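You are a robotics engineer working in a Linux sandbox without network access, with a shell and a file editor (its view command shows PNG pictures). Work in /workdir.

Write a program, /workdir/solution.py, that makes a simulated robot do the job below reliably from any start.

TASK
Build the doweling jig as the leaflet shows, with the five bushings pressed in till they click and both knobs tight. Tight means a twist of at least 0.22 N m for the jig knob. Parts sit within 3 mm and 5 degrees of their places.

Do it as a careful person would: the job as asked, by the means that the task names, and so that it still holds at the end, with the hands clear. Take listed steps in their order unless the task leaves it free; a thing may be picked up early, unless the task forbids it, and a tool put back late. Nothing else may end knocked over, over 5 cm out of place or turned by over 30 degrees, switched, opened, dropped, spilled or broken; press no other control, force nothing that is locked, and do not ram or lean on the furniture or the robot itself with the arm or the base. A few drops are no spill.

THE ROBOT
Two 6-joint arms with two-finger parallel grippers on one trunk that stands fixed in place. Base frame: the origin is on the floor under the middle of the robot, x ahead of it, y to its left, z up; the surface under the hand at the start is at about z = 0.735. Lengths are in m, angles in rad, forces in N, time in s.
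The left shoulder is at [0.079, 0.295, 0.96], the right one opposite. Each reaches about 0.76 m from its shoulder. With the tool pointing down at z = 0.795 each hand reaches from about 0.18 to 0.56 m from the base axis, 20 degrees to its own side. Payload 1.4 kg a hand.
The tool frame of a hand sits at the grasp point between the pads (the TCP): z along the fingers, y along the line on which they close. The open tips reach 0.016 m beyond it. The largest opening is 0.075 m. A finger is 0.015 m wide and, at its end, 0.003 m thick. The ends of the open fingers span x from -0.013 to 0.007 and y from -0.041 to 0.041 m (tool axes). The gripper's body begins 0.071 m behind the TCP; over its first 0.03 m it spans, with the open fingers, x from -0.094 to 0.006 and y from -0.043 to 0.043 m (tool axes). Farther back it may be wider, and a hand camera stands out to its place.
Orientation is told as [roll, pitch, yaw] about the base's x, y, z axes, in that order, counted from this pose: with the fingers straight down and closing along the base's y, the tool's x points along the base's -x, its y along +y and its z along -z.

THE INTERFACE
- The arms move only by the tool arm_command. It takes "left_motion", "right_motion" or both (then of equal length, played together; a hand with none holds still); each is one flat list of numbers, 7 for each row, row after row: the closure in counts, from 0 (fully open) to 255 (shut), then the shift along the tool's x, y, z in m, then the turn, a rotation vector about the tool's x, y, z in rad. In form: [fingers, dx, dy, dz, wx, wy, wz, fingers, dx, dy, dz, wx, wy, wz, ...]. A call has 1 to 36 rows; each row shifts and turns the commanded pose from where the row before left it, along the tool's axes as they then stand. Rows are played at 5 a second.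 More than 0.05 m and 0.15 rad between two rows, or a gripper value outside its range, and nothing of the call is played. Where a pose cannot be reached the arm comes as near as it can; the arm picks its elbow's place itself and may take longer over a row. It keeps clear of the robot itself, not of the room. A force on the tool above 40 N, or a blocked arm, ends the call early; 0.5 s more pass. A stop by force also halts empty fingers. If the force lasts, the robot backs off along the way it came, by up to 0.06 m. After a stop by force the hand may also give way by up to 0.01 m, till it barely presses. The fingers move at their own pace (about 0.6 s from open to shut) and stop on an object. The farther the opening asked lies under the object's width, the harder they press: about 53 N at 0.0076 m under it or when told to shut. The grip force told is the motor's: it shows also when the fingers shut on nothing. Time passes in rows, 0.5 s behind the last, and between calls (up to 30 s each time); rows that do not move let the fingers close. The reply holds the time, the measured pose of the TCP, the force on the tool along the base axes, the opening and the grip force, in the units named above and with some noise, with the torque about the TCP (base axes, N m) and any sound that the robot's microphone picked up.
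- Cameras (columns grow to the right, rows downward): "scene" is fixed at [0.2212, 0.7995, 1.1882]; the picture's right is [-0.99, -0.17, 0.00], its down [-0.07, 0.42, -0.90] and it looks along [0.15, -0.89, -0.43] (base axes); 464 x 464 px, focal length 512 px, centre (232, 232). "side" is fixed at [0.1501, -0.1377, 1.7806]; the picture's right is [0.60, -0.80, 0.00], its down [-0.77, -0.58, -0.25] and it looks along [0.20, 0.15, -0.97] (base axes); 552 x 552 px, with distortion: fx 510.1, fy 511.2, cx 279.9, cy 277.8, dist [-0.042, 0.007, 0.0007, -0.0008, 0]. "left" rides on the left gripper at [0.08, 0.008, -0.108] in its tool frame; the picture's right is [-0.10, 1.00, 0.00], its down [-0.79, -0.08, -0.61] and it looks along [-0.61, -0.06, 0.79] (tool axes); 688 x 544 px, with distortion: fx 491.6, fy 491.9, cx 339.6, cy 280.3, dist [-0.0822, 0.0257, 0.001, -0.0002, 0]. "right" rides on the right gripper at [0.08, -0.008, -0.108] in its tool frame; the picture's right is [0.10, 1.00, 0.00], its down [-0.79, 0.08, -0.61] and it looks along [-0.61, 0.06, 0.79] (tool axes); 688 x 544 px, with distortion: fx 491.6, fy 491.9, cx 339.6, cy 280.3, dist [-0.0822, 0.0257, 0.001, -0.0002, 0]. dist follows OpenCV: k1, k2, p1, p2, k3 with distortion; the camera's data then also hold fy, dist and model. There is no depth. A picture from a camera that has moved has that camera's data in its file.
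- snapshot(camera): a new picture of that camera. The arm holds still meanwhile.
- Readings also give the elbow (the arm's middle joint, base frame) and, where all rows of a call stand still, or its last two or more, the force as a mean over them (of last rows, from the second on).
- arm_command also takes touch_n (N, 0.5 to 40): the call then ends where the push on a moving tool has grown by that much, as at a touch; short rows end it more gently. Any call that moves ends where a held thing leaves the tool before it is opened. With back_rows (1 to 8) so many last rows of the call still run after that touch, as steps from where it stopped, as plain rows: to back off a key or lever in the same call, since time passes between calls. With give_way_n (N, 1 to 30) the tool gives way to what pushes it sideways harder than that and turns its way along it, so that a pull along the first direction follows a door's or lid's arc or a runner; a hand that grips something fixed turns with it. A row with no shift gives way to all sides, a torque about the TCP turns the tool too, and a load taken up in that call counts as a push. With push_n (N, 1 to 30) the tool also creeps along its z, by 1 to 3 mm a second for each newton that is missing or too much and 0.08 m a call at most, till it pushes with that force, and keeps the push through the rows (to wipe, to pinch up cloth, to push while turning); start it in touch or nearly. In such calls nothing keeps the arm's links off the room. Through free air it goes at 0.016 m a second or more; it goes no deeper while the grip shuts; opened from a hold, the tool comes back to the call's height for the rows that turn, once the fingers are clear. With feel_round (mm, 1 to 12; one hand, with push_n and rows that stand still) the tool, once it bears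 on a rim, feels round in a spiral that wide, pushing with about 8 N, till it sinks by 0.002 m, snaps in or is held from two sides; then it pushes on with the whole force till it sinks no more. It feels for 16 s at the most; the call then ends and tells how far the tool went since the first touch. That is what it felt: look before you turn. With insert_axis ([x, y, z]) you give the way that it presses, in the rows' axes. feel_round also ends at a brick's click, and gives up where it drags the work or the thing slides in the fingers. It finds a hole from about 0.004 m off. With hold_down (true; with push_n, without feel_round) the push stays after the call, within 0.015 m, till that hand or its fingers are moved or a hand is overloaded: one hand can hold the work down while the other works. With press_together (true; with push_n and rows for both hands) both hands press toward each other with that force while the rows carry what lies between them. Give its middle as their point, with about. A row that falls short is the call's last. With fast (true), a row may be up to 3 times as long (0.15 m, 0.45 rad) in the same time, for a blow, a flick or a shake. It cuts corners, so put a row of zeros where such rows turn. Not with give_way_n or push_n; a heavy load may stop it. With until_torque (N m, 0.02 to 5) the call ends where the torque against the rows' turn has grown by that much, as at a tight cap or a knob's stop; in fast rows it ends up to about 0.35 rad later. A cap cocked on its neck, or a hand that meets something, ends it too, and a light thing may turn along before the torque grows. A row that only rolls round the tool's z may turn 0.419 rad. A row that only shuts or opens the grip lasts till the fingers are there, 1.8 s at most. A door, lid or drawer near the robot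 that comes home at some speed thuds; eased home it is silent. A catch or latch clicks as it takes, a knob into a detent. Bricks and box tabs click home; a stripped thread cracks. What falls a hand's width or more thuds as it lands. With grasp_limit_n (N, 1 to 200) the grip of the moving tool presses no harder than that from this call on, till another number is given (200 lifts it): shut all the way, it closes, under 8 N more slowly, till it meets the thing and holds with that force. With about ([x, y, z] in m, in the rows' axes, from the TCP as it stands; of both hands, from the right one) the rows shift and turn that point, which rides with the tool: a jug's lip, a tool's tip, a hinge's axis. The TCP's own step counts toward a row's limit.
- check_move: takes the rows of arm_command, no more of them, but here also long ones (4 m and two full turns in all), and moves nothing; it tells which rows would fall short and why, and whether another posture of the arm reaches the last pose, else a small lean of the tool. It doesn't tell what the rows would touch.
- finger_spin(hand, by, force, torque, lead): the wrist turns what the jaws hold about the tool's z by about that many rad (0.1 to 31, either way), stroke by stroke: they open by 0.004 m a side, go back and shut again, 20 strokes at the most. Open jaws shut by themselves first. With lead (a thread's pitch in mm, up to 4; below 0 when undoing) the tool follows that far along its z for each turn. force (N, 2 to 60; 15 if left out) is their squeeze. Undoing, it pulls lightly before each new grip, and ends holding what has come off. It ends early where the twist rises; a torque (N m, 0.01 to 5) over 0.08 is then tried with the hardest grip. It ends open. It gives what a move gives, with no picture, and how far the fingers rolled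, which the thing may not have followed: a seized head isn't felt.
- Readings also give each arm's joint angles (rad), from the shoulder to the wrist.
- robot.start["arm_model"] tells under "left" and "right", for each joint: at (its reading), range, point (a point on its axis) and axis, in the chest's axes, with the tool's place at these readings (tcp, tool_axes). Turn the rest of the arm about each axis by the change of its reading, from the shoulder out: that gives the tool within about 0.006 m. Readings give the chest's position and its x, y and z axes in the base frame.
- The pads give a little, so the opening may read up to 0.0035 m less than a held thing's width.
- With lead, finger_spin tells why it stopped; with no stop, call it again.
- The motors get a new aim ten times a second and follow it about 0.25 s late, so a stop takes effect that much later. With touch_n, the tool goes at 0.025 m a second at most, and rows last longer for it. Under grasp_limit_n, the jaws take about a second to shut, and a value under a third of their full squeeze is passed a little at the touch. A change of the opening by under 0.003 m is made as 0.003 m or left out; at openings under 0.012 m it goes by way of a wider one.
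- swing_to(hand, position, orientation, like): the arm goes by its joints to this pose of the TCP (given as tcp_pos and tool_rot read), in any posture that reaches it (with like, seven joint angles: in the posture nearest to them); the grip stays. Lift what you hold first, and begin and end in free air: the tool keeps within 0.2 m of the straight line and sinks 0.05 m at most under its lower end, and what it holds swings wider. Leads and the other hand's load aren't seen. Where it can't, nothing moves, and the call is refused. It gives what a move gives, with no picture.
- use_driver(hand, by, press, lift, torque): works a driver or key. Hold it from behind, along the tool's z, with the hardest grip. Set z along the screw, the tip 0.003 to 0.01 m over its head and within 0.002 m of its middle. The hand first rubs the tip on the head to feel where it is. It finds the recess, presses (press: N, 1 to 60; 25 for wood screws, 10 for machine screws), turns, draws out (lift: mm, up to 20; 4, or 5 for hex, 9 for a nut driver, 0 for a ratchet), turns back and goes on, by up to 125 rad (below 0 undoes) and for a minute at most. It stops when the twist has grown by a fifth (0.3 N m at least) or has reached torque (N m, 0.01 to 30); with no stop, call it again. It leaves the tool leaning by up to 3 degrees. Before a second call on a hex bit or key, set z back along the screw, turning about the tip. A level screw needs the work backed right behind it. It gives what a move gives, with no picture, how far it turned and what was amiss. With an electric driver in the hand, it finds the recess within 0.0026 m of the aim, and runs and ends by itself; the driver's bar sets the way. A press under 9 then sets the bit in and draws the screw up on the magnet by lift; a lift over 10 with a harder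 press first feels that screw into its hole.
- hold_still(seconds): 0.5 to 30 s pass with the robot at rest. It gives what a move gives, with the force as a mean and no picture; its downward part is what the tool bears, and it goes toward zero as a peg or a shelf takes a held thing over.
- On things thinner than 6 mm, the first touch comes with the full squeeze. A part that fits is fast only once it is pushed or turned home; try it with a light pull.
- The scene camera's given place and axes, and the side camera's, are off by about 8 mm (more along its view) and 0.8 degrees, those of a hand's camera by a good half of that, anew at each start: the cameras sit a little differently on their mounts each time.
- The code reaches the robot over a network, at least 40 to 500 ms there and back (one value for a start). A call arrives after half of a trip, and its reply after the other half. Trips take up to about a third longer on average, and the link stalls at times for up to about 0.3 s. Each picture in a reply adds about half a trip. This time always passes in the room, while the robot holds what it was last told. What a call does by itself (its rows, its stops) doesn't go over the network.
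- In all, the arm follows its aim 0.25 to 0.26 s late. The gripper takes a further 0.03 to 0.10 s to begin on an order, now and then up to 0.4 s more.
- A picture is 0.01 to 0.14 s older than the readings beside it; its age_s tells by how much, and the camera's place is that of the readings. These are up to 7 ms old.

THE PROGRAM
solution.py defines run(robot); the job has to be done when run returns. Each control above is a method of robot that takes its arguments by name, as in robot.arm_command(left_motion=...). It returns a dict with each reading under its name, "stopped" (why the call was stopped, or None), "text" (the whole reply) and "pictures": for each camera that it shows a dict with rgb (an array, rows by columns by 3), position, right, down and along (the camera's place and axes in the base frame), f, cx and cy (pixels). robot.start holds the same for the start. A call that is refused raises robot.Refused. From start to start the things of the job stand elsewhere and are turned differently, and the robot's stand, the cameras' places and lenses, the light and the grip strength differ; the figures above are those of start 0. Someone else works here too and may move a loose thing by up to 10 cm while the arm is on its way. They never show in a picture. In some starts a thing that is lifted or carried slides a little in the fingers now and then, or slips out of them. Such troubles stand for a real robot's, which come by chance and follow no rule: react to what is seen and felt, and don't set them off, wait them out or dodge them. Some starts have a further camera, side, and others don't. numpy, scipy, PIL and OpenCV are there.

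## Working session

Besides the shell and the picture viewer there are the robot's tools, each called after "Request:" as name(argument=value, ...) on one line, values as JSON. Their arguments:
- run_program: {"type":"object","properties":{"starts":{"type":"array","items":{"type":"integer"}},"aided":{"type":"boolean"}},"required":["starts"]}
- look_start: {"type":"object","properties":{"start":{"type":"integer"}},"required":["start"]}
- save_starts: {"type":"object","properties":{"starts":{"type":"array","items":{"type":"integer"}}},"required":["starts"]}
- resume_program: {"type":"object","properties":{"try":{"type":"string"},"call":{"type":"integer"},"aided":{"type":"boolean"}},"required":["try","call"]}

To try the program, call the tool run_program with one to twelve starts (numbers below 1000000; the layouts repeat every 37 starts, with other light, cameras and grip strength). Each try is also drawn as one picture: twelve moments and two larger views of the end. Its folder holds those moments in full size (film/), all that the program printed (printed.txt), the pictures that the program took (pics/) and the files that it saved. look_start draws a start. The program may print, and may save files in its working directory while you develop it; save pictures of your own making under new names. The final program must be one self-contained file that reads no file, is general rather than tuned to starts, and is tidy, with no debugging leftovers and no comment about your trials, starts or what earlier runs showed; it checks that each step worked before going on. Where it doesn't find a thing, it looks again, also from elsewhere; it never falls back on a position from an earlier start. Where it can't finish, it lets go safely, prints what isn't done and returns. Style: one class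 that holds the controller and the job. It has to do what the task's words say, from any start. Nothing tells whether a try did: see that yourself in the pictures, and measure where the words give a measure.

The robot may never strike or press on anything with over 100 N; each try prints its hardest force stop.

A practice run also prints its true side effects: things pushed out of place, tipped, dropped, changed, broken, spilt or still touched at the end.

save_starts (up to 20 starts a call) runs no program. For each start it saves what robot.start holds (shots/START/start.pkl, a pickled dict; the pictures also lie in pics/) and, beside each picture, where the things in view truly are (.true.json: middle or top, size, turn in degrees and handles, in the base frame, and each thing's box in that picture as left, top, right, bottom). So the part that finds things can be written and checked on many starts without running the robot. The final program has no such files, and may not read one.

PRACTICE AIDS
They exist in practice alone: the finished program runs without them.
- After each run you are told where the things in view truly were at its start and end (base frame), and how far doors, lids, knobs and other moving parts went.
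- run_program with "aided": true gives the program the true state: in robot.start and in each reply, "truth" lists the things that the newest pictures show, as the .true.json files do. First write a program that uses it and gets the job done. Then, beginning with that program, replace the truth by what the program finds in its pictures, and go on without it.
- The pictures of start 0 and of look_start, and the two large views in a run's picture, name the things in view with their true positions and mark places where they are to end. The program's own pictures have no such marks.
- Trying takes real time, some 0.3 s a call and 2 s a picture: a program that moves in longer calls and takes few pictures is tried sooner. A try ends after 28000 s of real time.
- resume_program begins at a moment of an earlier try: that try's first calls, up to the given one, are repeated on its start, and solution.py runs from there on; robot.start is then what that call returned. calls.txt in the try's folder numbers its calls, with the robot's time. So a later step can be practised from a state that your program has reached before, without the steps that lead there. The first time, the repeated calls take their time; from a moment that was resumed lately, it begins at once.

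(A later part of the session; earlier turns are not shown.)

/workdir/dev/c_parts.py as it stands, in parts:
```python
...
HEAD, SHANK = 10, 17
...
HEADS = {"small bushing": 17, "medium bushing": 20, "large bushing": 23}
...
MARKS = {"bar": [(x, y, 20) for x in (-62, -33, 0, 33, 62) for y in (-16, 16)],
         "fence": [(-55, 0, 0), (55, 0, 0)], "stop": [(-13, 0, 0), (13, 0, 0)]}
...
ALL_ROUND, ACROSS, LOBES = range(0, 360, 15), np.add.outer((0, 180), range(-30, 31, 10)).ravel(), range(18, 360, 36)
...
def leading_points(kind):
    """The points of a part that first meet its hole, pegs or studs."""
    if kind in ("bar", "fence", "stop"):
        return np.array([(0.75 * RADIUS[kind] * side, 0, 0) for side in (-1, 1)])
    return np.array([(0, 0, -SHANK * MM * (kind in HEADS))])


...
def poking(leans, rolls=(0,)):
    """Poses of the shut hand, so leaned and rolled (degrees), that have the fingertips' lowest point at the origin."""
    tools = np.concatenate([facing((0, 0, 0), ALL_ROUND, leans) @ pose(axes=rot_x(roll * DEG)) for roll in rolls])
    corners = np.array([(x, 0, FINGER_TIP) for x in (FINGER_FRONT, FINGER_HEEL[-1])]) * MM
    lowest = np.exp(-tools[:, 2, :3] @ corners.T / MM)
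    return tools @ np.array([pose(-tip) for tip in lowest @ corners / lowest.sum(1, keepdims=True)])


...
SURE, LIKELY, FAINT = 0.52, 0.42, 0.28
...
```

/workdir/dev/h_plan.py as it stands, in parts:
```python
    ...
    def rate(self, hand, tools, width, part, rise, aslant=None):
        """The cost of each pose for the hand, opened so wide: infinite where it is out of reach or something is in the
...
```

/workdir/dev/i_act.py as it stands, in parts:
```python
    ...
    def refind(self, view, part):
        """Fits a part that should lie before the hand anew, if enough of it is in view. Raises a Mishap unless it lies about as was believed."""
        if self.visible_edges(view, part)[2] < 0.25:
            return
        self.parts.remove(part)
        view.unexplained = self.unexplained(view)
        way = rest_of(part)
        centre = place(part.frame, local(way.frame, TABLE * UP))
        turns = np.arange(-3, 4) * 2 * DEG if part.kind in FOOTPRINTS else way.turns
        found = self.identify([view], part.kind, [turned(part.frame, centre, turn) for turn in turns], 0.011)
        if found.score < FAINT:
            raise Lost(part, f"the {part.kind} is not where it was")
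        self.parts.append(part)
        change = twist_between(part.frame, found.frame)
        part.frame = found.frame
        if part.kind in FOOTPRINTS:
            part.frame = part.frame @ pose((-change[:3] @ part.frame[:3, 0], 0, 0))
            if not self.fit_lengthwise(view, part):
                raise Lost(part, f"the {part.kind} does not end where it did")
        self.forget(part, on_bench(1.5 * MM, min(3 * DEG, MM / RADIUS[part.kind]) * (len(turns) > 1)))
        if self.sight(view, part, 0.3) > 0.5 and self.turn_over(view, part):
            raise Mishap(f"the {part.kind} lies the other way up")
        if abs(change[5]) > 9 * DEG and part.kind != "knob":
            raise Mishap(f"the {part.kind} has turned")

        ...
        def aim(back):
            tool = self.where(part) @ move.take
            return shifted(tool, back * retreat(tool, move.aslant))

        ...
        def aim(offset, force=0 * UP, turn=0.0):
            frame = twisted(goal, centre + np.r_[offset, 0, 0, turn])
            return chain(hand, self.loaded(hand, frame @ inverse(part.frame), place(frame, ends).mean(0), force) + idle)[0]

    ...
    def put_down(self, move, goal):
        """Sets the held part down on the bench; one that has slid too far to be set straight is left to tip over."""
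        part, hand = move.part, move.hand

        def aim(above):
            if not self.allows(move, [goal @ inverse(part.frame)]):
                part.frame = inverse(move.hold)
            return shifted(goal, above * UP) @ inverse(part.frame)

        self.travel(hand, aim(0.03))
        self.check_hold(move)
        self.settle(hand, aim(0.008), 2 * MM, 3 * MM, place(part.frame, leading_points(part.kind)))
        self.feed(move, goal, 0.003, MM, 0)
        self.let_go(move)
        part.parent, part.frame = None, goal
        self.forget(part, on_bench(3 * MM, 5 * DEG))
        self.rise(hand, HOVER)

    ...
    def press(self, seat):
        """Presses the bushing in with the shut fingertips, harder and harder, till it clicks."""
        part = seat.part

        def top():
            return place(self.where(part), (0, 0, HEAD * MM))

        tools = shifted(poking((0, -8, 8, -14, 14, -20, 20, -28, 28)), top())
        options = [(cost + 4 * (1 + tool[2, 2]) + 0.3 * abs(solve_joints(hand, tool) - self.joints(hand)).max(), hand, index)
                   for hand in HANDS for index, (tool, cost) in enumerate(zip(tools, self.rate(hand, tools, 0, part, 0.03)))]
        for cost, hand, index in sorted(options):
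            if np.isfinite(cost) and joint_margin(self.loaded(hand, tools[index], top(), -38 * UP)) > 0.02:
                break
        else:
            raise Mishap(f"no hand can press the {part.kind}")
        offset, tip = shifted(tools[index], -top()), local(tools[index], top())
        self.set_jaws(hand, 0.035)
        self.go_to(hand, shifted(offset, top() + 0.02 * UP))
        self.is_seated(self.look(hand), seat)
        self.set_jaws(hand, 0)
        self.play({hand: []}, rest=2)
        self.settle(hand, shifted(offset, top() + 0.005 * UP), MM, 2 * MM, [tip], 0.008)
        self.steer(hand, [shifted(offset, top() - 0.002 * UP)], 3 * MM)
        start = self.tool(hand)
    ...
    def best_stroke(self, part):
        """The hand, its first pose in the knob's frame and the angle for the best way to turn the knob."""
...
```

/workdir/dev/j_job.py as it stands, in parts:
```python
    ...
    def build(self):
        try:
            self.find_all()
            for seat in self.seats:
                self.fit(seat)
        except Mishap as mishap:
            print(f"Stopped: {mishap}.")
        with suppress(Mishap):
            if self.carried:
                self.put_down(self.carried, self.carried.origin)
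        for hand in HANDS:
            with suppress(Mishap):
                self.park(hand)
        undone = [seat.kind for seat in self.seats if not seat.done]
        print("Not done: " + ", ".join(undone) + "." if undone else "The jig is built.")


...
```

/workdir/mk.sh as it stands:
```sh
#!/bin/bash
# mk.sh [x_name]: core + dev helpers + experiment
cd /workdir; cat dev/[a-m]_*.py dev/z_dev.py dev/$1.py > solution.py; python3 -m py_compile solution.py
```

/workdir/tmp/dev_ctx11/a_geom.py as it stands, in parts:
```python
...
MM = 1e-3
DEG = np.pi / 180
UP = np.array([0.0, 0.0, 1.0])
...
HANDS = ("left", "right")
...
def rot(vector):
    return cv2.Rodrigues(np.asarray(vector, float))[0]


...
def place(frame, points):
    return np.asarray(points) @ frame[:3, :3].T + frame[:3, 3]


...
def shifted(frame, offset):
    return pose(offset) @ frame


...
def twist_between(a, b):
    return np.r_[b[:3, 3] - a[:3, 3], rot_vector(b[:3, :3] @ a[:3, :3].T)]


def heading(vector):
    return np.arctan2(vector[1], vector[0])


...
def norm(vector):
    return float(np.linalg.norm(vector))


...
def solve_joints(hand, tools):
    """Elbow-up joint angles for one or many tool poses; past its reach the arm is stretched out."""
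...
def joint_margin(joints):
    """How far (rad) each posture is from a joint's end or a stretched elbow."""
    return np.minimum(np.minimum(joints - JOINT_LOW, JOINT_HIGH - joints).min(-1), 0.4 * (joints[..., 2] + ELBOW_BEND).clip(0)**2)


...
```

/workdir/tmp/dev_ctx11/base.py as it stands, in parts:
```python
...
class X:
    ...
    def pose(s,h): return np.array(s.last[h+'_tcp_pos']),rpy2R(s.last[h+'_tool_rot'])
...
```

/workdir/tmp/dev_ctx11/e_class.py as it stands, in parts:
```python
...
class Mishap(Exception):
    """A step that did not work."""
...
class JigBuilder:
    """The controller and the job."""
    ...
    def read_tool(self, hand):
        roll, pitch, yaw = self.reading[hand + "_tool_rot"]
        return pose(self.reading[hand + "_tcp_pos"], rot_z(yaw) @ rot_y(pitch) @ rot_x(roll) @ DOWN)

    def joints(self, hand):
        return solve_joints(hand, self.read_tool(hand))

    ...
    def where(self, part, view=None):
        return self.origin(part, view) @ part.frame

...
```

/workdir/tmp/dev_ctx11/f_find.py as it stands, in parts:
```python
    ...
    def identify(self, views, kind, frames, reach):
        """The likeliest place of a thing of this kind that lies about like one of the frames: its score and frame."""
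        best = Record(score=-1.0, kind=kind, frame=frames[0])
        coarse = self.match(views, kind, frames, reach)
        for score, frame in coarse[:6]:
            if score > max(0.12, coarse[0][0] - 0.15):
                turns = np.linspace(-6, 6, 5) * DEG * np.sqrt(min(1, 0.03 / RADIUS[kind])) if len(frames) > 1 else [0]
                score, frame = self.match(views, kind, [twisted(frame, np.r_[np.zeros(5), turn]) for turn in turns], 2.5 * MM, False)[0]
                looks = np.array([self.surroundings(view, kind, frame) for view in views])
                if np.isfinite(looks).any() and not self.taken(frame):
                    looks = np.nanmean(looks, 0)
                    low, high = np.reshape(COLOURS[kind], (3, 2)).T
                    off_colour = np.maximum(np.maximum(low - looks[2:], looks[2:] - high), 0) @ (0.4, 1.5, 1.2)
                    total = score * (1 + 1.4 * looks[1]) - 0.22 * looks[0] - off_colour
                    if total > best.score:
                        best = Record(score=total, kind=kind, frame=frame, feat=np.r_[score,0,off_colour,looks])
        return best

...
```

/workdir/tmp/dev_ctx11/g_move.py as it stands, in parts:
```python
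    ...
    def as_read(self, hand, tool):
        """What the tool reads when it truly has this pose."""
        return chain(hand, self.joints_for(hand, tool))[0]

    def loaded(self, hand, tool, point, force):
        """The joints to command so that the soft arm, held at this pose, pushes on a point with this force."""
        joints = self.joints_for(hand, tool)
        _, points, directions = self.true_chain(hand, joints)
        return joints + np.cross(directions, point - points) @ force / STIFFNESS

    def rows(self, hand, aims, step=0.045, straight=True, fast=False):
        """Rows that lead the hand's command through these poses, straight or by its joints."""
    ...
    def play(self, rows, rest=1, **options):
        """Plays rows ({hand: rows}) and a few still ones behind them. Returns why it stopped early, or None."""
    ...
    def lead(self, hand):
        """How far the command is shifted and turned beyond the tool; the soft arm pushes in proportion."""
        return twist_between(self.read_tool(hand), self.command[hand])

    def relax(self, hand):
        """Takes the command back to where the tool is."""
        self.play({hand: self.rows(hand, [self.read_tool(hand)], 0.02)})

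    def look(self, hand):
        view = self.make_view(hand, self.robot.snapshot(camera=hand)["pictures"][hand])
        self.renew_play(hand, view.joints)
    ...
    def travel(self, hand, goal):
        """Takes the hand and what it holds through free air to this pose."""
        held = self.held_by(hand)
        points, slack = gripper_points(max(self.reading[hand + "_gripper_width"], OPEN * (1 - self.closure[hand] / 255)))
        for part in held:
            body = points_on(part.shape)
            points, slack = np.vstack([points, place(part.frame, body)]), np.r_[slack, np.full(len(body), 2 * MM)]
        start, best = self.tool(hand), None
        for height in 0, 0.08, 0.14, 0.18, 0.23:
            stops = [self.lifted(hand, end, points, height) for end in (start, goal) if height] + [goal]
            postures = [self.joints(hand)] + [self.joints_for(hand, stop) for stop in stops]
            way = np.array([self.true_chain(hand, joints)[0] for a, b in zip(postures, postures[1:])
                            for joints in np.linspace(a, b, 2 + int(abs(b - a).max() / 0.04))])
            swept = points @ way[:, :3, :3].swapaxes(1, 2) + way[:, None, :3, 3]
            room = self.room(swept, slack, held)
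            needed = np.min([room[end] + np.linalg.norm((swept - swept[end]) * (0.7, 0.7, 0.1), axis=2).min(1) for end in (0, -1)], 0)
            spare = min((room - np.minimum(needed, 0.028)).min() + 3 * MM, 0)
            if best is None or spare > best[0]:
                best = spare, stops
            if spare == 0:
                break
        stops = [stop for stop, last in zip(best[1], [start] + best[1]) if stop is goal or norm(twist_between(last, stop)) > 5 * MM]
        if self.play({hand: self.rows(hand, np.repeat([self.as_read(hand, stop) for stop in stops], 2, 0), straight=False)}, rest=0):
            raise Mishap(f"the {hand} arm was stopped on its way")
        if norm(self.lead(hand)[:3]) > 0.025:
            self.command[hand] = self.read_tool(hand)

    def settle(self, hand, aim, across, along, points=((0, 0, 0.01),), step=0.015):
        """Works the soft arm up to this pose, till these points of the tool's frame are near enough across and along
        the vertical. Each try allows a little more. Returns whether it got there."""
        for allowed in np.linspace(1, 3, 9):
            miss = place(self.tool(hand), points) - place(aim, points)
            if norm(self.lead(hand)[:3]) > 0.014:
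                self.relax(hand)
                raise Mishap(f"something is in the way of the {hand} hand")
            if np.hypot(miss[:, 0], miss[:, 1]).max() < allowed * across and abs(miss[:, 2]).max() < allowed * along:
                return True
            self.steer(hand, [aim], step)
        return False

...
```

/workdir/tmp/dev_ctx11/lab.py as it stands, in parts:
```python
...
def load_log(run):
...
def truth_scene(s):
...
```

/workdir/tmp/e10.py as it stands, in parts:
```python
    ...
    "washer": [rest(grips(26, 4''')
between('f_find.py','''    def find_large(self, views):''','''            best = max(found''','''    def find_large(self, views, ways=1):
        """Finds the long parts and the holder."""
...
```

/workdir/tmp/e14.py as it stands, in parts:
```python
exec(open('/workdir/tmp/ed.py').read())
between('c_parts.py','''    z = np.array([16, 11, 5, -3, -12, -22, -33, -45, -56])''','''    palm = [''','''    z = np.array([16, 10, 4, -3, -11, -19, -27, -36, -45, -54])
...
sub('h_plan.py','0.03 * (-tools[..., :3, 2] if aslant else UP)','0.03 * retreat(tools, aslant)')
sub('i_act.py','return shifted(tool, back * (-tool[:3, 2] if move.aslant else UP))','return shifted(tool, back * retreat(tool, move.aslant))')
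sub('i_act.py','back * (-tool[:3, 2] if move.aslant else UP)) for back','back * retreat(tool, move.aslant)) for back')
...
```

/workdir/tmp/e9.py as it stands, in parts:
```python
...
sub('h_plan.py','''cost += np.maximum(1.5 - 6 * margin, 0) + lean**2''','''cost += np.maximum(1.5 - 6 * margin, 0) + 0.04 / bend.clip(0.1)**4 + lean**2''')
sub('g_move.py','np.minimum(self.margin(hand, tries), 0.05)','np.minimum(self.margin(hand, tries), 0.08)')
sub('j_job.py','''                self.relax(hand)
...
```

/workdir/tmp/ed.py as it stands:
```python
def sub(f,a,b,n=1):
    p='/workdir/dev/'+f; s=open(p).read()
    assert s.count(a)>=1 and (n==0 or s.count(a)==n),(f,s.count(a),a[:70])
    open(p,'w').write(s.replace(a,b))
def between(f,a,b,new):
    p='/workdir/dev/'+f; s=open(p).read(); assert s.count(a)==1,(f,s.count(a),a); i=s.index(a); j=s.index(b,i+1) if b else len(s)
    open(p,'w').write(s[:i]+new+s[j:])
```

```bash
cd /workdir; export OMP_NUM_THREADS=1; cp -r dev tmp/dev_ctx12; cat > tmp/p8.py <<'E'
exec(open('/workdir/dev/lab.py').read())
def options(J,part,leans,rolls,force=38):
    top=place(J.where(part),(0,0,HEAD*MM)); L=[(r,y,l) for r in rolls for y in ALL_ROUND for l in leans]
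    tools=shifted(poking(leans,rolls),top); out=[]
    for hand in HANDS:
        c=J.rate(hand,tools,0,part,0.03)
        for i in np.flatnonzero(np.isfinite(c)):
            out.append((round(c[i]+4*(1+tools[i][2,2]),2),hand,L[i],round(float(joint_margin(J.loaded(hand,tools[i],top,-force*UP))),3)))
    return sorted(out)
for s in map(int,sys.argv[1:]):
    J=truth_scene(s); print(s,J.bed.frame[:2,3],heading(J.bed.frame[:3,0])/DEG)
    for S in J.seats:
        p=[p for p in J.parts if p.kind==S.kind and p.parent is None][0]; p.parent=J.bed; p.frame=S.frames[0]
        if S.kind in HEADS:
            o=options(J,p,range(-50,51,5),(0,-10,10,-20,20,-30,30)); g=[k for k in o if k[3]>0.02]
            print(S.kind,J.where(p)[:2,3],len(o),len(g),g[:3])
            o=options(J,p,(0,-8,8,-14,14,-20,20,-28,28),(0,)); g=[k for k in o if k[3]>0.02]; print('     old',len(o),len(g),o[:2])
        if S.kind=='knob':
            try: h,hold,a=J.best_stroke(p); print('knob',h,a/DEG,np.arccos(-hold[2,2])/DEG)
            except Mishap as m: print(m)
E
python3 tmp/p8.py 3 18; tail -20 runs/023_start3/notes.txt
```

```text
3 [ 0.58 -0.09] -97.0
small bushing [ 0.58 -0.03] 694 694 [(np.float64(0.85), 'right', (-30, 285, 0), 0.425), (np.float64(0.85), 'right', (30, 135, 0), 0.336), (np.float64(0.86), 'right', (20, 135, 15), 0.268)]
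     old 0 0 []
medium bushing [ 0.58 -0.06] 716 715 [(np.float64(0.62), 'right', (-20, 285, 10), 0.419), (np.float64(0.65), 'right', (-20, 285, 15), 0.41), (np.float64(0.69), 'right', (-20, 285, 5), 0.399)]
     old 3 3 [(np.float64(3.08), 'right', (0, 30, -28), 0.217), (np.float64(3.32), 'right', (0, 15, -28), 0.21)]
large bushing [ 0.57 -0.09] 764 764 [(np.float64(0.44), 'right', (-20, 285, 0), 0.441), (np.float64(0.44), 'right', (20, 120, 0), 0.441), (np.float64(0.45), 'right', (-20, 285, 5), 0.463)]
     old 6 6 [(np.float64(1.53), 'right', (0, 15, -28), 0.34), (np.float64(1.54), 'right', (0, 30, -28), 0.34)]
medium bushing [ 0.57 -0.12] 786 784 [(np.float64(0.4), 'right', (20, 120, 0), 0.434), (np.float64(0.41), 'right', (-20, 285, 0), 0.497), (np.float64(0.41), 'right', (-10, 270, 15), 0.272)]
     old 15 15 [(np.float64(0.94), 'right', (0, 15, -28), 0.455), (np.float64(0.94), 'right', (0, 30, -28), 0.446)]
small bushing [ 0.57 -0.15] 809 808 [(np.float64(0.26), 'right', (-10, 270, 5), 0.312), (np.float64(0.27), 'right', (-10, 270, 10), 0.32), (np.float64(0.28), 'right', (10, 120, 10), 0.373)]
     old 26 26 [(np.float64(0.9), 'right', (0, 15, -28), 0.543), (np.float64(0.9), 'right', (0, 30, -28), 0.526)]
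knob left 78.0 40.00000000000001
knob right 144.0 29.99999999999999
18 [ 0.53 -0.19] -97.0
small bushing [ 0.53 -0.13] 1134 1133 [(np.float64(0.15), 'right', (-10, 285, 0), 0.431), (np.float64(0.15), 'right', (10, 120, 0), 0.428), (np.float64(0.16), 'right', (10, 120, 5), 0.438)]
     old 53 53 [(np.float64(0.45), 'right', (0, 15, -20), 0.443), (np.float64(0.46), 'right', (0, 0, -20), 0.426)]
medium bushing [ 0.53 -0.16] 1120 1118 [(np.float64(0.12), 'right', (-10, 270, 0), 0.299), (np.float64(0.13), 'right', (10, 120, 0), 0.375), (np.float64(0.14), 'right', (-10, 270, 5), 0.308)]
     old 76 76 [(np.float64(0.28), 'right', (0, 270, 14), 0.354), (np.float64(0.35), 'right', (0, 270, 8), 0.321)]
large bushing [ 0.52 -0.19] 1128 1127 [(np.float64(0.11), 'right', (0, 120, 5), 0.317), (np.float64(0.12), 'right', (-10, 270, 0), 0.369), (np.float64(0.12), 'right', (0, 270, 5), 0.367)]
     old 88 88 [(np.float64(0.13), 'right', (0, 120, 0), 0.291), (np.float64(0.13), 'right', (0, 120, 8), 0.333)]
medium bushing [ 0.52 -0.22] 1168 1167 [(np.float64(0.07), 'right', (0, 120, 5), 0.252), (np.float64(0.08), 'right', (0, 270, 0), 0.376), (np.float64(0.1), 'right', (0, 105, 0), 0.377)]
     old 93 93 [(np.float64(0.08), 'right', (0, 270, 0), 0.376), (np.float64(0.1), 'right', (0, 105, 0), 0.377)]
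small bushing [ 0.52 -0.25] 1179 1176 [(np.float64(0.06), 'right', (0, 105, 0), 0.403), (np.float64(0.07), 'right', (0, 270, 0), 0.404), (np.float64(0.08), 'right', (0, 105, 5), 0.425)]
     old 100 100 [(np.float64(0.06), 'right', (0, 105, 0), 0.403), (np.float64(0.07), 'right', (0, 270, 0), 0.404)]
knob right 120.00000000000001 29.99999999999999
knob right 180.00000000000003 10.000000000000012
[279 474s]   sight bar 0.82 in tool [ 0.    0.05 -0.12] [-0.02 -0.04 -0.01]
[285 482s]   feed 4 calls from [ 0.29  0.6  18.25] [-0.13  0.07  0.2 ] to [-1.89 -1.67  5.69] [2.3, -2.7, -0.1] TRUE [0.58, -0.027, 0.829] y159.0 t1
[285 482s]    track small bushing bias [0. 0.] 16.2 12.9 7.3 5.7
[288 484s]   sight bed 0.76 in tool [-0.38 -0.98 -0.03] [ 0.08 -0.04  0.06]
[288 484s]   sight stop 0.83 in tool [-0.08 -0.28 -0.2 ] [-0.08 -0.01 -0.04]
[288 484s]   sight spacer 0.93 in tool [-0.07 -0.15  0.12] [-0.    0.02 -0.02]
[288 484s]   sight spacer 0.95 in tool [ 0.02 -0.02  0.02] [ 0.01  0.02 -0.  ]
[288 484s]   sight bar 0.78 in tool [ 0.05  0.07 -0.2 ] [-0.01 -0.01  0.01]
[288 484s]   sight small bushing 0.85 in tool [ 0.31 -0.09  0.32] [-0. -0.  0.]
[289 486s] MISHAP no hand can press the small bushing
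[291 489s] MISHAP no hand can press the small bushing
[291 489s] MISHAP no hand can press the small bushing
[291 489s] MISHAP no hand can press the small bushing
[291 489s] MISHAP no hand can press the small bushing
[291 489s] MISHAP no hand can press the small bushing
[291 489s] MISHAP no hand can press the small bushing
[291 489s] MISHAP no hand can press the small bushing
[291 489s] MISHAP no hand can press the small bushing
[291 489s] MISHAP no hand can press the small bushing
[291 489s] MISHAP no hand can press the small bushing
```

```bash
cd /workdir; grep -h "  ! " runs/02[0-3]_*/notes.txt | sed 's/^\[[^]]*\]//' | sed 's/[0-9.]\+/N/g' | sort | uniq -c | sort -rn | head -30; grep -l "leant on" runs/*/notes.txt
```

```text
     97    ! arm_command None ['heard: snap']
     32    ! arm_command stopped in row N (right hand): the torque grew by the amount asked; the commanded pose is now the measured one ['stopped in row N (right hand): the torque grew by the amount asked; the commanded pose is now the measured one']
     10    ! arm_command None ["right hand out of reach, approached as far as the arm can: row N (row N: the arm would meet the robot's body; short by N m and N rad)"]
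      5    ! arm_command stopped in row N (left hand): the force on the tool passed its limit at N N (the readings are from after the stop); the commanded pose is now the measured one ['stopped in row N (left hand): the force on the tool passed its limit at N N (the readings are from after the stop); the commanded pose is now the measured one']
      5    ! arm_command None ['right hand out of reach, approached as far as the arm can: row N (row N: joint N at its end (N is at the shoulder); short by N m and N rad)']
      4    ! arm_command stopped in row N (right hand): the held thing left the tool; the commanded pose is now the measured one ['stopped in row N (right hand): the held thing left the tool; the commanded pose is now the measured one']
      4    ! arm_command stopped in row N (left hand): the torque grew by the amount asked; the commanded pose is now the measured one ['stopped in row N (left hand): the torque grew by the amount asked; the commanded pose is now the measured one']
      3    ! arm_command stopped in row N (right hand): the held thing left the tool; the commanded pose is now the measured one ['heard: thud', 'stopped in row N (right hand): the held thing left the tool; the commanded pose is now the measured one']
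      3    ! arm_command stopped in row N (left hand): the force on the tool passed its limit at N N (the readings are from after the stop); the commanded pose is now the measured one ['left hand out of reach, approached as far as the arm can: row N (row N: the arm is stretched; short by N m and N rad)', 'stopped in row N (left hand): the force on the tool passed its limit at N N (the readings are from after the stop); the commanded pose is now the measured one']
      3    ! arm_command None ['the right wrist leant on something, up to N N']
      3    ! arm_command None ['the right forearm leant on something, up to N N']
      1    ! arm_command stopped in row N (left hand): the held thing left the tool; the commanded pose is now the measured one ['heard: thud', 'stopped in row N (left hand): the held thing left the tool; the commanded pose is now the measured one']
      1    ! arm_command None ['heard: thud, thud']
      1    ! arm_command None ['heard: thud']
runs/023_start45/notes.txt
runs/023_start49/notes.txt
runs/023_start51/notes.txt
```

```bash
cd /workdir; cat tmp/slips.py; export OMP_NUM_THREADS=1; python3 tmp/slips.py 2>&1 | tail -20; free -m; pgrep -af mem.txt
```

```text
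exec(open('/workdir/dev/lab.py').read())
for d in sorted(glob.glob('/workdir/runs/0*')):
    run=os.path.basename(d)
    if not os.path.exists(d+'/log.pkl') or run<'013': continue
    try: L=load_log(run)
    except Exception as e: continue
    for i,(n,call,kw,o) in enumerate(L):
        if o.get('stopped') and 'left the tool' in o['stopped']:
            h='left' if 'left hand' in o['stopped'] else 'right'; p=np.array(o[h+'_tcp_pos'])
            a=L[i-1][3].get('truth') or []; b=L[min(i+2,len(L)-1)][3].get('truth') or []
            s=''
            if a:
                k=min(a,key=lambda t:norm(t['centre']-np.array(L[i-1][3][h+'_tcp_pos']))); c=[t for t in b if t['name']==k['name']]
                s=f"{k['name']} {k['centre']} -> "+str([(t['centre'],t['tilt']) for t in c])
            print(run,n,o['stopped'][:18],len(kw[h+'_motion'])//7,p,s)
015_start14 298 stopped in row 23  33 [ 0.41 -0.03  0.86] jig knob [0.436, -0.03, 0.848] -> [([0.44, -0.029, 0.848], 0), ([0.342, -0.401, 0.748], 0)]
015_start14 299 stopped in row 2 ( 3 [ 0.41 -0.03  0.87] jig knob [0.44, -0.029, 0.848] -> [([0.44, -0.029, 0.848], 0), ([0.342, -0.401, 0.748], 0)]
017_start1 295 stopped in row 4 ( 26 [ 0.34 -0.12  0.89] guide bar [0.338, -0.116, 0.79] -> [([0.363, -0.108, 0.745], 0)]
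018_start9 87 stopped in row 3 ( 3 [0.32 0.28 0.81] turned spacer [0.322, 0.283, 0.755] -> [([0.324, 0.283, 0.755], 0), ([0.263, 0.141, 0.755], 0)]
021_start16 360 stopped in row 1 ( 19 [0.33 0.08 0.82] large drill bushing [0.323, 0.073, 0.761] -> [([0.325, 0.059, 0.746], 79)]
022_start25 161 stopped in row 3 ( 10 [ 0.27 -0.06  0.89] guide bar [0.269, -0.05, 0.792] -> [([0.288, -0.059, 0.745], 0)]
022_start25 209 stopped in row 1 ( 18 [0.3  0.17 0.81] small drill bushing [0.297, 0.182, 0.754] -> [([0.608, 0.191, 0.743], 79), ([0.334, 0.142, 0.743], 79)]
022_start32 182 stopped in row 5 ( 10 [ 0.28 -0.01  0.9 ] guide bar [0.258, -0.022, 0.79] -> [([0.302, -0.026, 0.754], 90)]
022_start34 726 stopped in row 3 ( 3 [ 0.64 -0.41  0.81] jig knob [0.64, -0.405, 0.748] -> [([0.53, -0.028, 0.848], 0), ([0.637, -0.404, 0.748], 0)]
023_start55 328 stopped in row 6 ( 14 [0.41 0.01 0.9 ] large drill bushing [0.391, 0.067, 0.791] -> [([0.454, 0.094, 0.746], 79)]
023_start65 755 stopped in row 4 ( 31 [ 0.5  -0.48  0.9 ] jig knob [0.519, -0.486, 0.791] -> [([0.502, -0.478, 0.748], 0), ([0.482, -0.128, 0.848], 0)]
023_start71 294 stopped in row 16  17 [ 0.39 -0.01  0.83] medium drill bushing [0.681, 0.141, 0.769] -> [([0.148, -0.057, 0.055], 79), ([0.705, 0.194, 0.744], 79)]
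               total        used        free      shared  buff/cache   available
Mem:            3984         419        3043          13         775        3565
Swap:              0           0           0
```

```bash
cd /workdir; for s in 45 49 51; do echo == $s; grep -n -B6 -A2 "leant on" runs/023_start$s/notes.txt | grep -v " sight " | cut -c1-230 | head -40; done
```

```text
== 45
116-[213 358s] == checkpoint bar
117-[213 358s] plan bar right cost 0.1 stage False lean 5>5 roll 0 aslant 0 1s
119-[216 364s]   refind bar 1.08 TRUE [0.356, -0.115, 0.745] y-94.0 t0
120-[221 372s]   picked bar width 37.4/38 55.5
121-[221 372s] TOPPLE bar 0.015872815250783424 [ 0.41 -0.41  0.77]
122:[223 379s]   ! arm_command None ['the right forearm leant on something, up to 4 N']
123-[224 380s] MISHAP something is in the way of the right hand
== 49
46-[74 141s]   found fence 1.28 [513.07 -50.5  735.  ]
47-[74 141s] plan fence right cost 1.2 stage False lean 25>25 roll 0 aslant 0 13s
49-[77 152s]   refind fence 1.01 TRUE [0.52, -0.036, 0.751] y-88.0 t0
50-[82 159s]   picked fence width 19.4/20 56.7
51-[82 159s] TOPPLE fence 0.02052917818112514 [ 0.47 -0.32  0.75]
52:[84 167s]   ! arm_command None ['the right wrist leant on something, up to 11 N']
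53:[85 168s]   ! arm_command None ['the right wrist leant on something, up to 12 N']
54:[86 170s]   ! arm_command None ['the right wrist leant on something, up to 7 N']
55-[86 170s] MISHAP something is in the way of the right hand
== 51
112-[208 338s] == checkpoint bar
113-[208 338s] plan bar right cost 0.0 stage False lean 0>0 roll 0 aslant 0 1s
115-[211 345s]   refind bar 1.05 TRUE [0.312, -0.127, 0.745] y-98.0 t0
116-[217 353s]   picked bar width 37.5/38 50.6
117-[217 353s] TOPPLE bar 0.010531061849643891 [0.32 0.16 0.77]
118:[220 362s]   ! arm_command None ['the right forearm leant on something, up to 5 N']
119:[221 363s]   ! arm_command None ['the right forearm leant on something, up to 4 N']
120-[223 364s] TOPPLED TRUE [0.321, 0.138, 0.792] y-150.0 t73
121-[223 364s] MISHAP test: toppled the bar
```

```bash
cd /workdir; grep -n "robot's body\|at its end\|force on the tool" runs/02[0-3]_*/notes.txt | cut -c1-260
```

```text
runs/021_start16/notes.txt:471:[769 1478s]   ! arm_command None ['right hand out of reach, approached as far as the arm can: row 4 (row 4: joint 4 at its end (1 is at the shoulder); short by 0.007 m and 0.0 rad)']
runs/021_start18/notes.txt:521:[894 1787s]   ! arm_command None ['right hand out of reach, approached as far as the arm can: row 2 (row 2: joint 4 at its end (1 is at the shoulder); short by 0.008 m and 0.0 rad)']
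runs/021_start23/notes.txt:453:[703 1239s]   ! arm_command None ['right hand out of reach, approached as far as the arm can: row 3 (row 3: joint 4 at its end (1 is at the shoulder); short by 0.012 m and 0.0 rad)']
runs/022_start24/notes.txt:394:[504 784s]   ! arm_command None ['right hand out of reach, approached as far as the arm can: row 3 (row 3: joint 4 at its end (1 is at the shoulder); short by 0.013 m and 0.0 rad)']
runs/022_start38/notes.txt:216:[306 482s]   ! arm_command stopped in row 2 (left hand): the force on the tool passed its limit at 40 N (the readings are from after the stop); the commanded pose is now the measured one ['left hand out of reach, approached as fa
runs/022_start38/notes.txt:220:[311 505s]   ! arm_command stopped in row 3 (left hand): the force on the tool passed its limit at 40 N (the readings are from after the stop); the commanded pose is now the measured one ['stopped in row 3 (left hand): the force 
runs/022_start38/notes.txt:221:[312 506s]   ! arm_command stopped in row 2 (left hand): the force on the tool passed its limit at 40 N (the readings are from after the stop); the commanded pose is now the measured one ['stopped in row 2 (left hand): the force 
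runs/022_start38/notes.txt:222:[314 508s]   ! arm_command stopped in row 2 (left hand): the force on the tool passed its limit at 40 N (the readings are from after the stop); the commanded pose is now the measured one ['left hand out of reach, approached as fa
runs/022_start38/notes.txt:223:[315 510s]   ! arm_command stopped in row 3 (left hand): the force on the tool passed its limit at 40 N (the readings are from after the stop); the commanded pose is now the measured one ['stopped in row 3 (left hand): the force 
runs/022_start38/notes.txt:224:[317 512s]   ! arm_command stopped in row 1 (left hand): the force on the tool passed its limit at 40 N (the readings are from after the stop); the commanded pose is now the measured one ['left hand out of reach, approached as fa
runs/022_start38/notes.txt:225:[318 513s]   ! arm_command stopped in row 2 (left hand): the force on the tool passed its limit at 40 N (the readings are from after the stop); the commanded pose is now the measured one ['stopped in row 2 (left hand): the force 
runs/022_start38/notes.txt:226:[319 514s]   ! arm_command stopped in row 2 (left hand): the force on the tool passed its limit at 40 N (the readings are from after the stop); the commanded pose is now the measured one ['stopped in row 2 (left hand): the force 
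runs/023_start49/notes.txt:136:[254 456s]   ! arm_command None ["right hand out of reach, approached as far as the arm can: row 19 (row 19: the arm would meet the robot's body; short by 0.005 m and 0.105 rad)"]
runs/023_start50/notes.txt:116:[226 372s]   ! arm_command None ["right hand out of reach, approached as far as the arm can: row 2 (row 2: the arm would meet the robot's body; short by 0.011 m and 0.0 rad)"]
runs/023_start50/notes.txt:117:[227 373s]   ! arm_command None ["right hand out of reach, approached as far as the arm can: row 1 (row 1: the arm would meet the robot's body; short by 0.008 m and 0.0 rad)"]
runs/023_start50/notes.txt:118:[228 374s]   ! arm_command None ["right hand out of reach, approached as far as the arm can: row 1 (row 1: the arm would meet the robot's body; short by 0.008 m and 0.017 rad)"]
runs/023_start50/notes.txt:119:[229 375s]   ! arm_command None ["right hand out of reach, approached as far as the arm can: row 1 (row 1: the arm would meet the robot's body; short by 0.009 m and 0.017 rad)"]
runs/023_start50/notes.txt:120:[230 376s]   ! arm_command None ["right hand out of reach, approached as far as the arm can: row 1 (row 1: the arm would meet the robot's body; short by 0.008 m and 0.017 rad)"]
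runs/023_start50/notes.txt:121:[231 377s]   ! arm_command None ["right hand out of reach, approached as far as the arm can: row 1 (row 1: the arm would meet the robot's body; short by 0.008 m and 0.017 rad)"]
runs/023_start50/notes.txt:122:[232 378s]   ! arm_command None ["right hand out of reach, approached as far as the arm can: row 1 (row 1: the arm would meet the robot's body; short by 0.009 m and 0.017 rad)"]
runs/023_start50/notes.txt:123:[233 378s]   ! arm_command None ["right hand out of reach, approached as far as the arm can: row 1 (row 1: the arm would meet the robot's body; short by 0.008 m and 0.017 rad)"]
runs/023_start50/notes.txt:124:[234 379s]   ! arm_command None ["right hand out of reach, approached as far as the arm can: row 1 (row 1: the arm would meet the robot's body; short by 0.009 m and 0.017 rad)"]
runs/023_start55/notes.txt:522:[774 1314s]   ! arm_command None ['right hand out of reach, approached as far as the arm can: row 3 (row 3: joint 4 at its end (1 is at the shoulder); short by 0.008 m and 0.0 rad)']
```

```bash
cd /workdir; export OMP_NUM_THREADS=1; cat > tmp/e15.py <<'E'
exec(open('/workdir/tmp/ed.py').read())
between('i_act.py','        tools = shifted(poking((0, -8','        offset, tip = shifted','''        tools, options = shifted(poking((0, -8, 8, -14, 14, -20, 20, -28, 28), (0, -15, 15, -28, 28)), top()), []
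        for hand in HANDS:
            way = abs(solve_joints(hand, tools) - self.joints(hand)).max(1)
            costs = self.rate(hand, tools, 0, part, 0.03) + 4 * (1 + tools[:, 2, 2]) + 2 * abs(tools[:, 2, 1]) + 0.3 * way
            options += [(costs[index], hand, index) for index in np.flatnonzero(np.isfinite(costs))]
        for _, hand, index in sorted(options):
            if joint_margin(self.loaded(hand, tools[index], top(), -38 * UP)) > 0.02:
                break
        else:
            raise Mishap(f"no hand can press the {part.kind}")
''')
sub('i_act.py','if found.score < FAINT:','if found.score < (SURE if part.kind in MARKS else FAINT):')
sub('i_act.py','''        self.settle(hand, aim(0.008), 2 * MM, 3 * MM, place(part.frame, leading_points(part.kind)))
''','''        with suppress(Mishap):
            self.settle(hand, aim(0.008), 2 * MM, 3 * MM, place(part.frame, leading_points(part.kind)))
''')
between('g_move.py','        if self.play({hand: self.rows(hand, np.repeat','    def settle','''        aims = np.repeat([self.as_read(hand, stop) for stop in stops], 2, 0)
        stopped = self.play({hand: self.rows(hand, aims, 0.03 if held else 0.045, straight=False)}, rest=0)
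        if stopped or norm(self.lead(hand)[:3]) > 0.025:
            self.relax(hand)
            raise Mishap(f"the {hand} arm was stopped on its way")

''')
sub('g_move.py','''        self.play({hand: self.rows(hand, [self.read_tool(hand)], 0.02)})
''','''        self.play({hand: self.rows(hand, [self.read_tool(hand)], 0.02)})
        if norm(self.lead(hand)[:3]) > 0.02:
            self.command[hand] = self.read_tool(hand)
''')
sub('f_find.py',', feat=np.r_[score,0,off_colour,looks]','')
E
python3 tmp/e15.py; grep -n "MIDDLE\|\.feat" dev/*.py
cat > tmp/lead2.py <<'E'
exec(open('/workdir/dev/lab.py').read())
# how large does the lead get after a plain travel?
import re
for d in sorted(glob.glob('/workdir/runs/02[23]*')):
    run=os.path.basename(d); L=load_log(run); J=JigBuilder.__new__(JigBuilder); J.reading=L[0][3]; cmd={h:J.read_tool(h) for h in HANDS}; worst=[]
    for n,call,kw,o in L[1:]:
        if 'left_tcp_pos' not in o: continue
        J.reading=o
        for h in HANDS:
            if h+'_motion' in kw:
                R=np.reshape(kw[h+'_motion'],(-1,7))[:,1:]
                for r in R: cmd[h]=cmd[h]@pose(r[:3],rot(r[3:]))
                if o['stopped'] or 'out of reach' in o['text']: cmd[h]=J.read_tool(h)
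                if np.linalg.norm(R[:,:3],axis=1).sum()>0.05 and not o['stopped']: worst.append((round(norm(twist_between(J.read_tool(h),cmd[h])[:3])*1000),n))
    print(run,sorted(worst)[-4:])
E
python3 tmp/lead2.py
```

```text
dev/c_parts.py:254:MIDDLE = np.array([0.46, -0.14, TABLE])
022_start24 [(12, 130), (16, 146), (58, 720), (65, 588)]
022_start25 [(11, 283), (14, 400), (65, 765), (68, 617)]
022_start26 [(18, 370), (37, 761), (68, 768), (78, 623)]
022_start28 [(10, 252), (10, 398), (66, 782), (72, 651)]
022_start31 [(9, 628), (10, 459), (59, 885), (67, 752)]
022_start32 [(6, 130), (6, 214), (7, 78), (7, 181)]
022_start33 [(9, 465), (9, 694), (58, 815), (64, 680)]
022_start34 [(63, 683), (70, 849), (110, 692), (110, 704)]
022_start38 [(17, 303), (20, 107), (67, 767), (70, 626)]
022_start40 [(6, 110), (6, 116), (8, 100), (8, 127)]
022_start48 [(10, 439), (10, 479), (59, 874), (65, 749)]
022_start64 [(38, 787), (39, 776), (71, 796), (80, 664)]
023_start27 [(25, 130), (70, 729), (71, 718), (84, 580)]
023_start3 [(25, 110), (25, 113), (26, 120), (26, 123)]
023_start45 [(6, 174), (6, 249), (7, 221), (8, 191)]
023_start47 [(9, 232), (28, 336), (31, 334), (95, 335)]
023_start49 [(8, 293), (9, 106), (10, 332), (13, 245)]
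023_start50 [(8, 297), (10, 299), (14, 301), (15, 275)]
023_start51 [(9, 112), (9, 222), (10, 92), (11, 240)]
023_start53 [(6, 224), (7, 76), (7, 156), (15, 197)]
023_start55 [(72, 876), (72, 889), (104, 715), (104, 730)]
023_start65 [(12, 303), (13, 466), (66, 872), (71, 736)]
023_start71 [(9, 423), (9, 581), (11, 238), (19, 219)]
023_start77 [(14, 238), (15, 47), (21, 185), (30, 184)]
```

```bash
cd /workdir; export OMP_NUM_THREADS=1; sed -i '/^MIDDLE = /d' dev/c_parts.py; cat > tmp/lead3.py <<'E'
exec(open('/workdir/dev/lab.py').read())
run,a,b=sys.argv[1],int(sys.argv[2]),int(sys.argv[3]); L=load_log(run); J=JigBuilder.__new__(JigBuilder); J.reading=L[0][3]; cmd={h:J.read_tool(h) for h in HANDS}
for n,call,kw,o in L[1:]:
    if 'left_tcp_pos' not in o: continue
    J.reading=o
    for h in HANDS:
        if h+'_motion' in kw:
            R=np.reshape(kw[h+'_motion'],(-1,7))[:,1:]
            for r in R: cmd[h]=cmd[h]@pose(r[:3],rot(r[3:]))
            if o['stopped'] or 'out of reach' in o['text']: cmd[h]=J.read_tool(h)
            if a<=n<=b: print(n,h,len(R),np.array(o[h+'_tcp_pos'])*1000,'lead',twist_between(J.read_tool(h),cmd[h])[:3]*1000,o[h+'_force'],o[h+'_gripper_width'],(o['stopped'] or '')[:40],'OOR'*('out of reach' in o['text']))
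E
python3 tmp/lead3.py 023_start3 92 126; grep -n "^\[\(9[0-9]\|1[012][0-9]\) " runs/023_start3/notes.txt | grep -v " sight " | cut -c1-220;  python3 tmp/lead3.py 023_start77 178 190; python3 tmp/lead3.py 023_start27 124 134
```

```text
92 left 2 [580.9   9.3 886.2] lead [-0.1  -0.54  5.86] [-0.1, 0.5, -0.9] 0.0287  
93 left 2 [581.    8.8 885.4] lead [-0.12 -0.18  3.63] [1.7, -0.4, 0.1] 0.0287  
94 left 2 [580.7   8.6 882.7] lead [ 0.23 -0.04  3.34] [1.4, -1.5, 0.2] 0.0287  
95 left 2 [580.6   8.2 877.8] lead [0.43 0.24 2.25] [-1.6, 1.4, 0.1] 0.0287  
96 left 11 [580.2   6.9 874.2] lead [-6.83 -2.09 -5.51] [-0.9, 0.8, 0.2] 0.0287  
97 left 2 [580.6   7.7 869.2] lead [-0.13 -0.79  3.41] [0.8, -1.0, 1.4] 0.0287  
98 left 2 [580.7   7.4 865. ] lead [-0.09 -0.63  1.62] [1.5, -0.9, 0.2] 0.0287  
99 left 11 [580.6   7.  862. ] lead [-4.66 -1.6  -5.03] [-0.7, 0.7, -0.2] 0.0287  
100 left 2 [581.2   7.9 854.6] lead [-0.62 -1.54  5.24] [2.2, -0.6, -0.8] 0.0287  
101 left 2 [580.8   7.7 850.9] lead [ 0.22 -1.09  2.95] [2.3, -0.3, -0.7] 0.0287  
102 left 2 [581.2   7.7 849.4] lead [-0.05 -1.16 -1.54] [0.5, -0.3, 1.3] 0.0287  
103 left 11 [580.2   6.2 848. ] lead [-14.26   0.01 -11.4 ] [2.6, -1.9, -0.1] 0.0287  
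104 left 11 [582.   10.3 844.7] lead [-15.12  10.34 -14.16] [3.8, -3.3, -0.6] 0.0287  
105 left 2 [581.5   8.6 843.8] lead [ 0.26 -1.16 -0.92] [-1.6, 0.8, -0.4] 0.0287  
106 left 11 [580.1   6.1 843.1] lead [-11.21  -0.99 -10.4 ] [1.8, 1.4, -0.8] 0.0287  
107 left 11 [580.7   8.2 840.1] lead [-16.77  10.64 -15.43] [3.3, -1.8, 0.1] 0.0287  
108 left 2 [581.5   7.2 839.4] lead [-0.21 -0.69 -1.45] [-3.6, 2.6, 0.6] 0.0287  
109 left 11 [580.1   6.  838.7] lead [-8.25 -2.67 -8.78] [1.6, 0.9, -0.1] 0.0287  
110 left 11 [580.3   7.1 835.4] lead [-18.62   7.89 -15.26] [4.7, -2.8, 0.8] 0.0287  
111 left 2 [581.8   8.3 836.3] lead [-0.8  -2.66 -2.73] [-0.5, 0.4, -0.6] 0.0287  
112 left 11 [580.4   6.5 836.3] lead [-5.36 -2.08 -8.18] [-0.2, 1.7, 0.0] 0.0287  
113 left 11 [579.8   6.3 834.4] lead [-18.62   5.09 -15.95] [4.3, -1.2, 0.4] 0.0287  
114 left 2 [581.    6.8 833.9] lead [-0.23 -1.37 -2.69] [-2.2, 1.0, 0.7] 0.0287  
115 left 11 [580.6   6.8 831.5] lead [-3.56 -0.82 -5.06] [-1.5, 1.1, -0.6] 0.0287  
116 left 2 [581.2   6.9 827.2] lead [-0.2  -1.32  1.53] [1.4, -0.7, 0.4] 0.0287  
117 left 11 [582.   10.  823.3] lead [-11.69   9.53  -9.84] [3.3, -2.6, -1.1] 0.0287  
118 left 2 [582.1   8.7 823.9] lead [-0.1  -1.53 -1.83] [1.8, -0.7, 0.1] 0.0287  
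119 left 11 [580.1   5.9 823.2] lead [-12.51   0.18 -11.18] [3.0, -0.4, 1.3] 0.0287  
120 left 11 [581.3   9.  821.4] lead [-16.24  11.29 -16.23] [3.9, -2.1, -0.1] 0.0287  
121 left 2 [581.6   7.8 819.6] lead [ 0.25 -1.08 -1.49] [-1.7, 0.4, 0.4] 0.0287  
122 left 11 [580.1   5.4 819.9] lead [ -9.83  -1.37 -10.41] [0.9, 1.0, -0.3] 0.0287  
123 left 11 [580.9   7.9 816.7] lead [-18.56   8.99 -15.45] [4.4, -1.6, 0.5] 0.0287  
124 left 2 [581.5   7.2 815.8] lead [ 0.07 -1.34 -1.04] [-2.0, 2.4, -0.1] 0.0287  
125 left 11 [580.3   5.6 812.9] lead [-6.97 -2.1  -5.62] [-3.9, 3.5, 1.2] 0.0287  
126 left 2 [580.9   6.4 811.5] lead [ 0.43 -1.27  0.58] [1.5, -0.5, 0.6] 0.0287  
57:[126 227s]   feed 34 calls from [-0.19  0.06 77.61] [0.12 0.11 0.16] to [-0.6  -1.71  2.8 ] [1.5, -0.5, 0.6] TRUE [0.586, 0.02, 0.79] y73.0 t1
58:[126 227s]    track spacer bias [0. 0.] 76.8 74.1 69.1 S(-1.1,-2.2)65.6 60.6 56.3 S(-1.0,-1.8)53.5 46.0 42.2 40.7 S(-1.1,-2.7)39.4 S(0.8,1.5)36.0 35.1 S(-1.1,-2.8)34.4 S(-0.4,-0.5)31.4 30.7 S(-1.2,-2.6)30.0 S(-0.9,-1.
178 right 2 [ 558.7 -202.   872.2] lead [-0.14 -1.39 -3.83] [0.5, -0.3, 0.3] 0.029  
179 right 2 [ 559.1 -202.2  867. ] lead [-0.3  -1.53 -4.64] [0.5, 0.0, 0.0] 0.029  
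180 right 2 [ 559.3 -202.1  861.6] lead [-0.19 -1.89 -5.24] [1.1, 0.5, 1.7] 0.029  
181 right 2 [ 559.6 -202.1  857.6] lead [-0.22 -1.97 -7.25] [-0.3, 0.6, 2.2] 0.029  
182 right 11 [ 559.  -199.3  857. ] lead [ -3.7    0.29 -11.76] [-5.6, -1.9, 2.9] 0.029  
183 right 11 [ 559.9 -202.7  857. ] lead [ -4.78  -8.16 -14.42] [-2.9, 0.6, 3.5] 0.029  
184 right 11 [ 559.  -201.9  857. ] lead [-20.49  -6.82 -20.59] [1.4, 1.3, 3.8] 0.029  
185 right 11 [ 558.7 -198.9  856.9] lead [-10.83   2.73 -18.21] [-1.0, -1.6, 2.5] 0.029  
186 right 11 [ 559.4 -202.5  843.6] lead [-3.57 -6.8  -4.56] [-0.8, 1.1, -0.6] 0.029  
187 right 2 [ 559.3 -201.6  835.9] lead [-0.15 -1.73 -1.04] [1.4, -0.1, 0.0] 0.029  
188 right 2 [ 559.8 -201.8  832. ] lead [-0.62 -1.6  -4.78] [-0.9, 0.5, 0.8] 0.029  
189 right 2 [ 559.8 -201.3  825.4] lead [-0.31 -2.24 -4.18] [0.6, 0.6, 0.0] 0.029  
190 right 2 [ 559.9 -201.2  820.2] lead [-0.3  -2.16 -4.99] [-0.3, 0.3, 0.1] 0.029  
124 right 2 [ 506.  -353.7  872.9] lead [ 0.35 -0.56 -1.5 ] [0.4, 1.2, 0.1] 0.0269  
125 right 2 [ 506.4 -353.5  867.2] lead [-0.07 -0.8  -1.84] [0.1, 0.2, 0.8] 0.0269  
126 right 2 [ 506.5 -354.2  861.6] lead [ 0.19 -0.24 -2.29] [0.1, 0.0, -0.2] 0.0269  
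127 right 2 [ 506.6 -354.1  859.2] lead [ 0.34 -0.73 -5.94] [-1.7, 0.1, 2.6] 0.0269  
128 right 11 [ 506.2 -351.9  858.8] lead [ -7.63   3.75 -11.86] [-0.2, -1.3, 3.0] 0.0269  
129 right 11 [ 506.1 -355.1  858.8] lead [ -5.82  -4.3  -12.62] [-3.0, 0.6, 3.2] 0.0269  
130 right 11 [ 504.6 -354.4  851.9] lead [-20.5   -0.96 -14.64] [3.1, 0.0, -0.2] 0.0269  
131 right 2 [ 506.1 -354.2  847.8] lead [-0.18 -0.93 -2.64] [0.5, 0.9, 0.2] 0.0269  
132 right 2 [ 505.7 -354.2  841.3] lead [ 0.64 -0.95 -2.19] [1.0, 0.3, -0.8] 0.0269  
133 right 2 [ 505.8 -354.3  835.4] lead [ 0.49 -0.83 -2.34] [-0.3, 0.6, 0.3] 0.0269  
134 right 2 [ 505.8 -354.4  828.8] lead [ 0.56 -0.77 -1.78] [0.5, 0.4, 0.6] 0.0269  
```

```bash
cd /workdir; for d in runs/01[5-9]_* runs/02*; do s=${d##*start}; echo "$((s%37)) $(basename $d) $(tail -1 $d/printed.txt 2>/dev/null | cut -c1-40)"; done | sort -n | awk '{printf "%s | ", $0; if (NR%3==0) print ""}'; ./mk.sh x_full; wc -l solution.py
```

```text
0 017_start0 Not done: medium bushing, large bushing, | 1 017_start1 Not done: medium bushing, small bushing, | 1 022_start38 The jig is built. | 
2 018_start2 The jig is built. | 3 022_start40 Not done: fence, spacer, spacer, bar, sm | 3 023_start3 Not done: small bushing, medium bushing, | 
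3 023_start77 Not done: small bushing, medium bushing, | 4 019_start4 Not done: small bushing, medium bushing, | 4 021_start4 The jig is built. | 
5 018_start5 Not done: medium bushing, small bushing, | 7 019_start7 The jig is built. | 8 023_start45 [True, True, True, True, True] | 
9 018_start9 The jig is built. | 10 019_start10 The jig is built. | 10 023_start47  | 
11 019_start11 Not done: fence, spacer, spacer, bar, sm | 11 020_start11  | 11 021_start11 Not done: small bushing, washer, washer, | 
11 022_start48 The jig is built. | 12 019_start12 The jig is built. | 12 023_start49 [True, True, True, True, False] | 
13 023_start50 [True, True, True, True, True] | 14 015_start14 [311 540s] [{'name': 'jig knob', 'centre | 14 016_start14 [331 565s] [{'name': 'jig knob', 'centre | 
14 017_start14  | 14 018_start14 Not done: medium bushing, large bushing, | 14 023_start51 [True, True, True, True, True] | 
15 019_start15 The jig is built. | 16 019_start16 Not done: medium bushing, large bushing, | 16 021_start16 The jig is built. | 
16 023_start53 [True, True, True, True, True] | 18 019_start18 Not done: small bushing, washer, washer, | 18 021_start18 The jig is built. | 
18 023_start55 The jig is built. | 19 019_start19 Not done: washer, washer, knob, knob. | 19 021_start19 The jig is built. | 
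20 017_start20 Not done: medium bushing, large bushing, | 21 019_start21 The jig is built. | 22 019_start22 The jig is built. | 
22 020_start22  | 23 019_start23 Not done: fence, spacer, spacer, bar, sm | 23 021_start23 The jig is built. | 
24 022_start24 The jig is built. | 25 022_start25 The jig is built. | 26 022_start26 The jig is built. | 
27 022_start64 The jig is built. | 27 023_start27 The jig is built. | 28 022_start28 The jig is built. | 
28 023_start65 The jig is built. | 31 022_start31 The jig is built. | 32 022_start32 Not done: bar, small bushing, medium bus | 
33 022_start33 The jig is built. | 34 022_start34 The jig is built. | 34 023_start71 Not done: medium bushing, small bushing, | 
2185 solution.py
```

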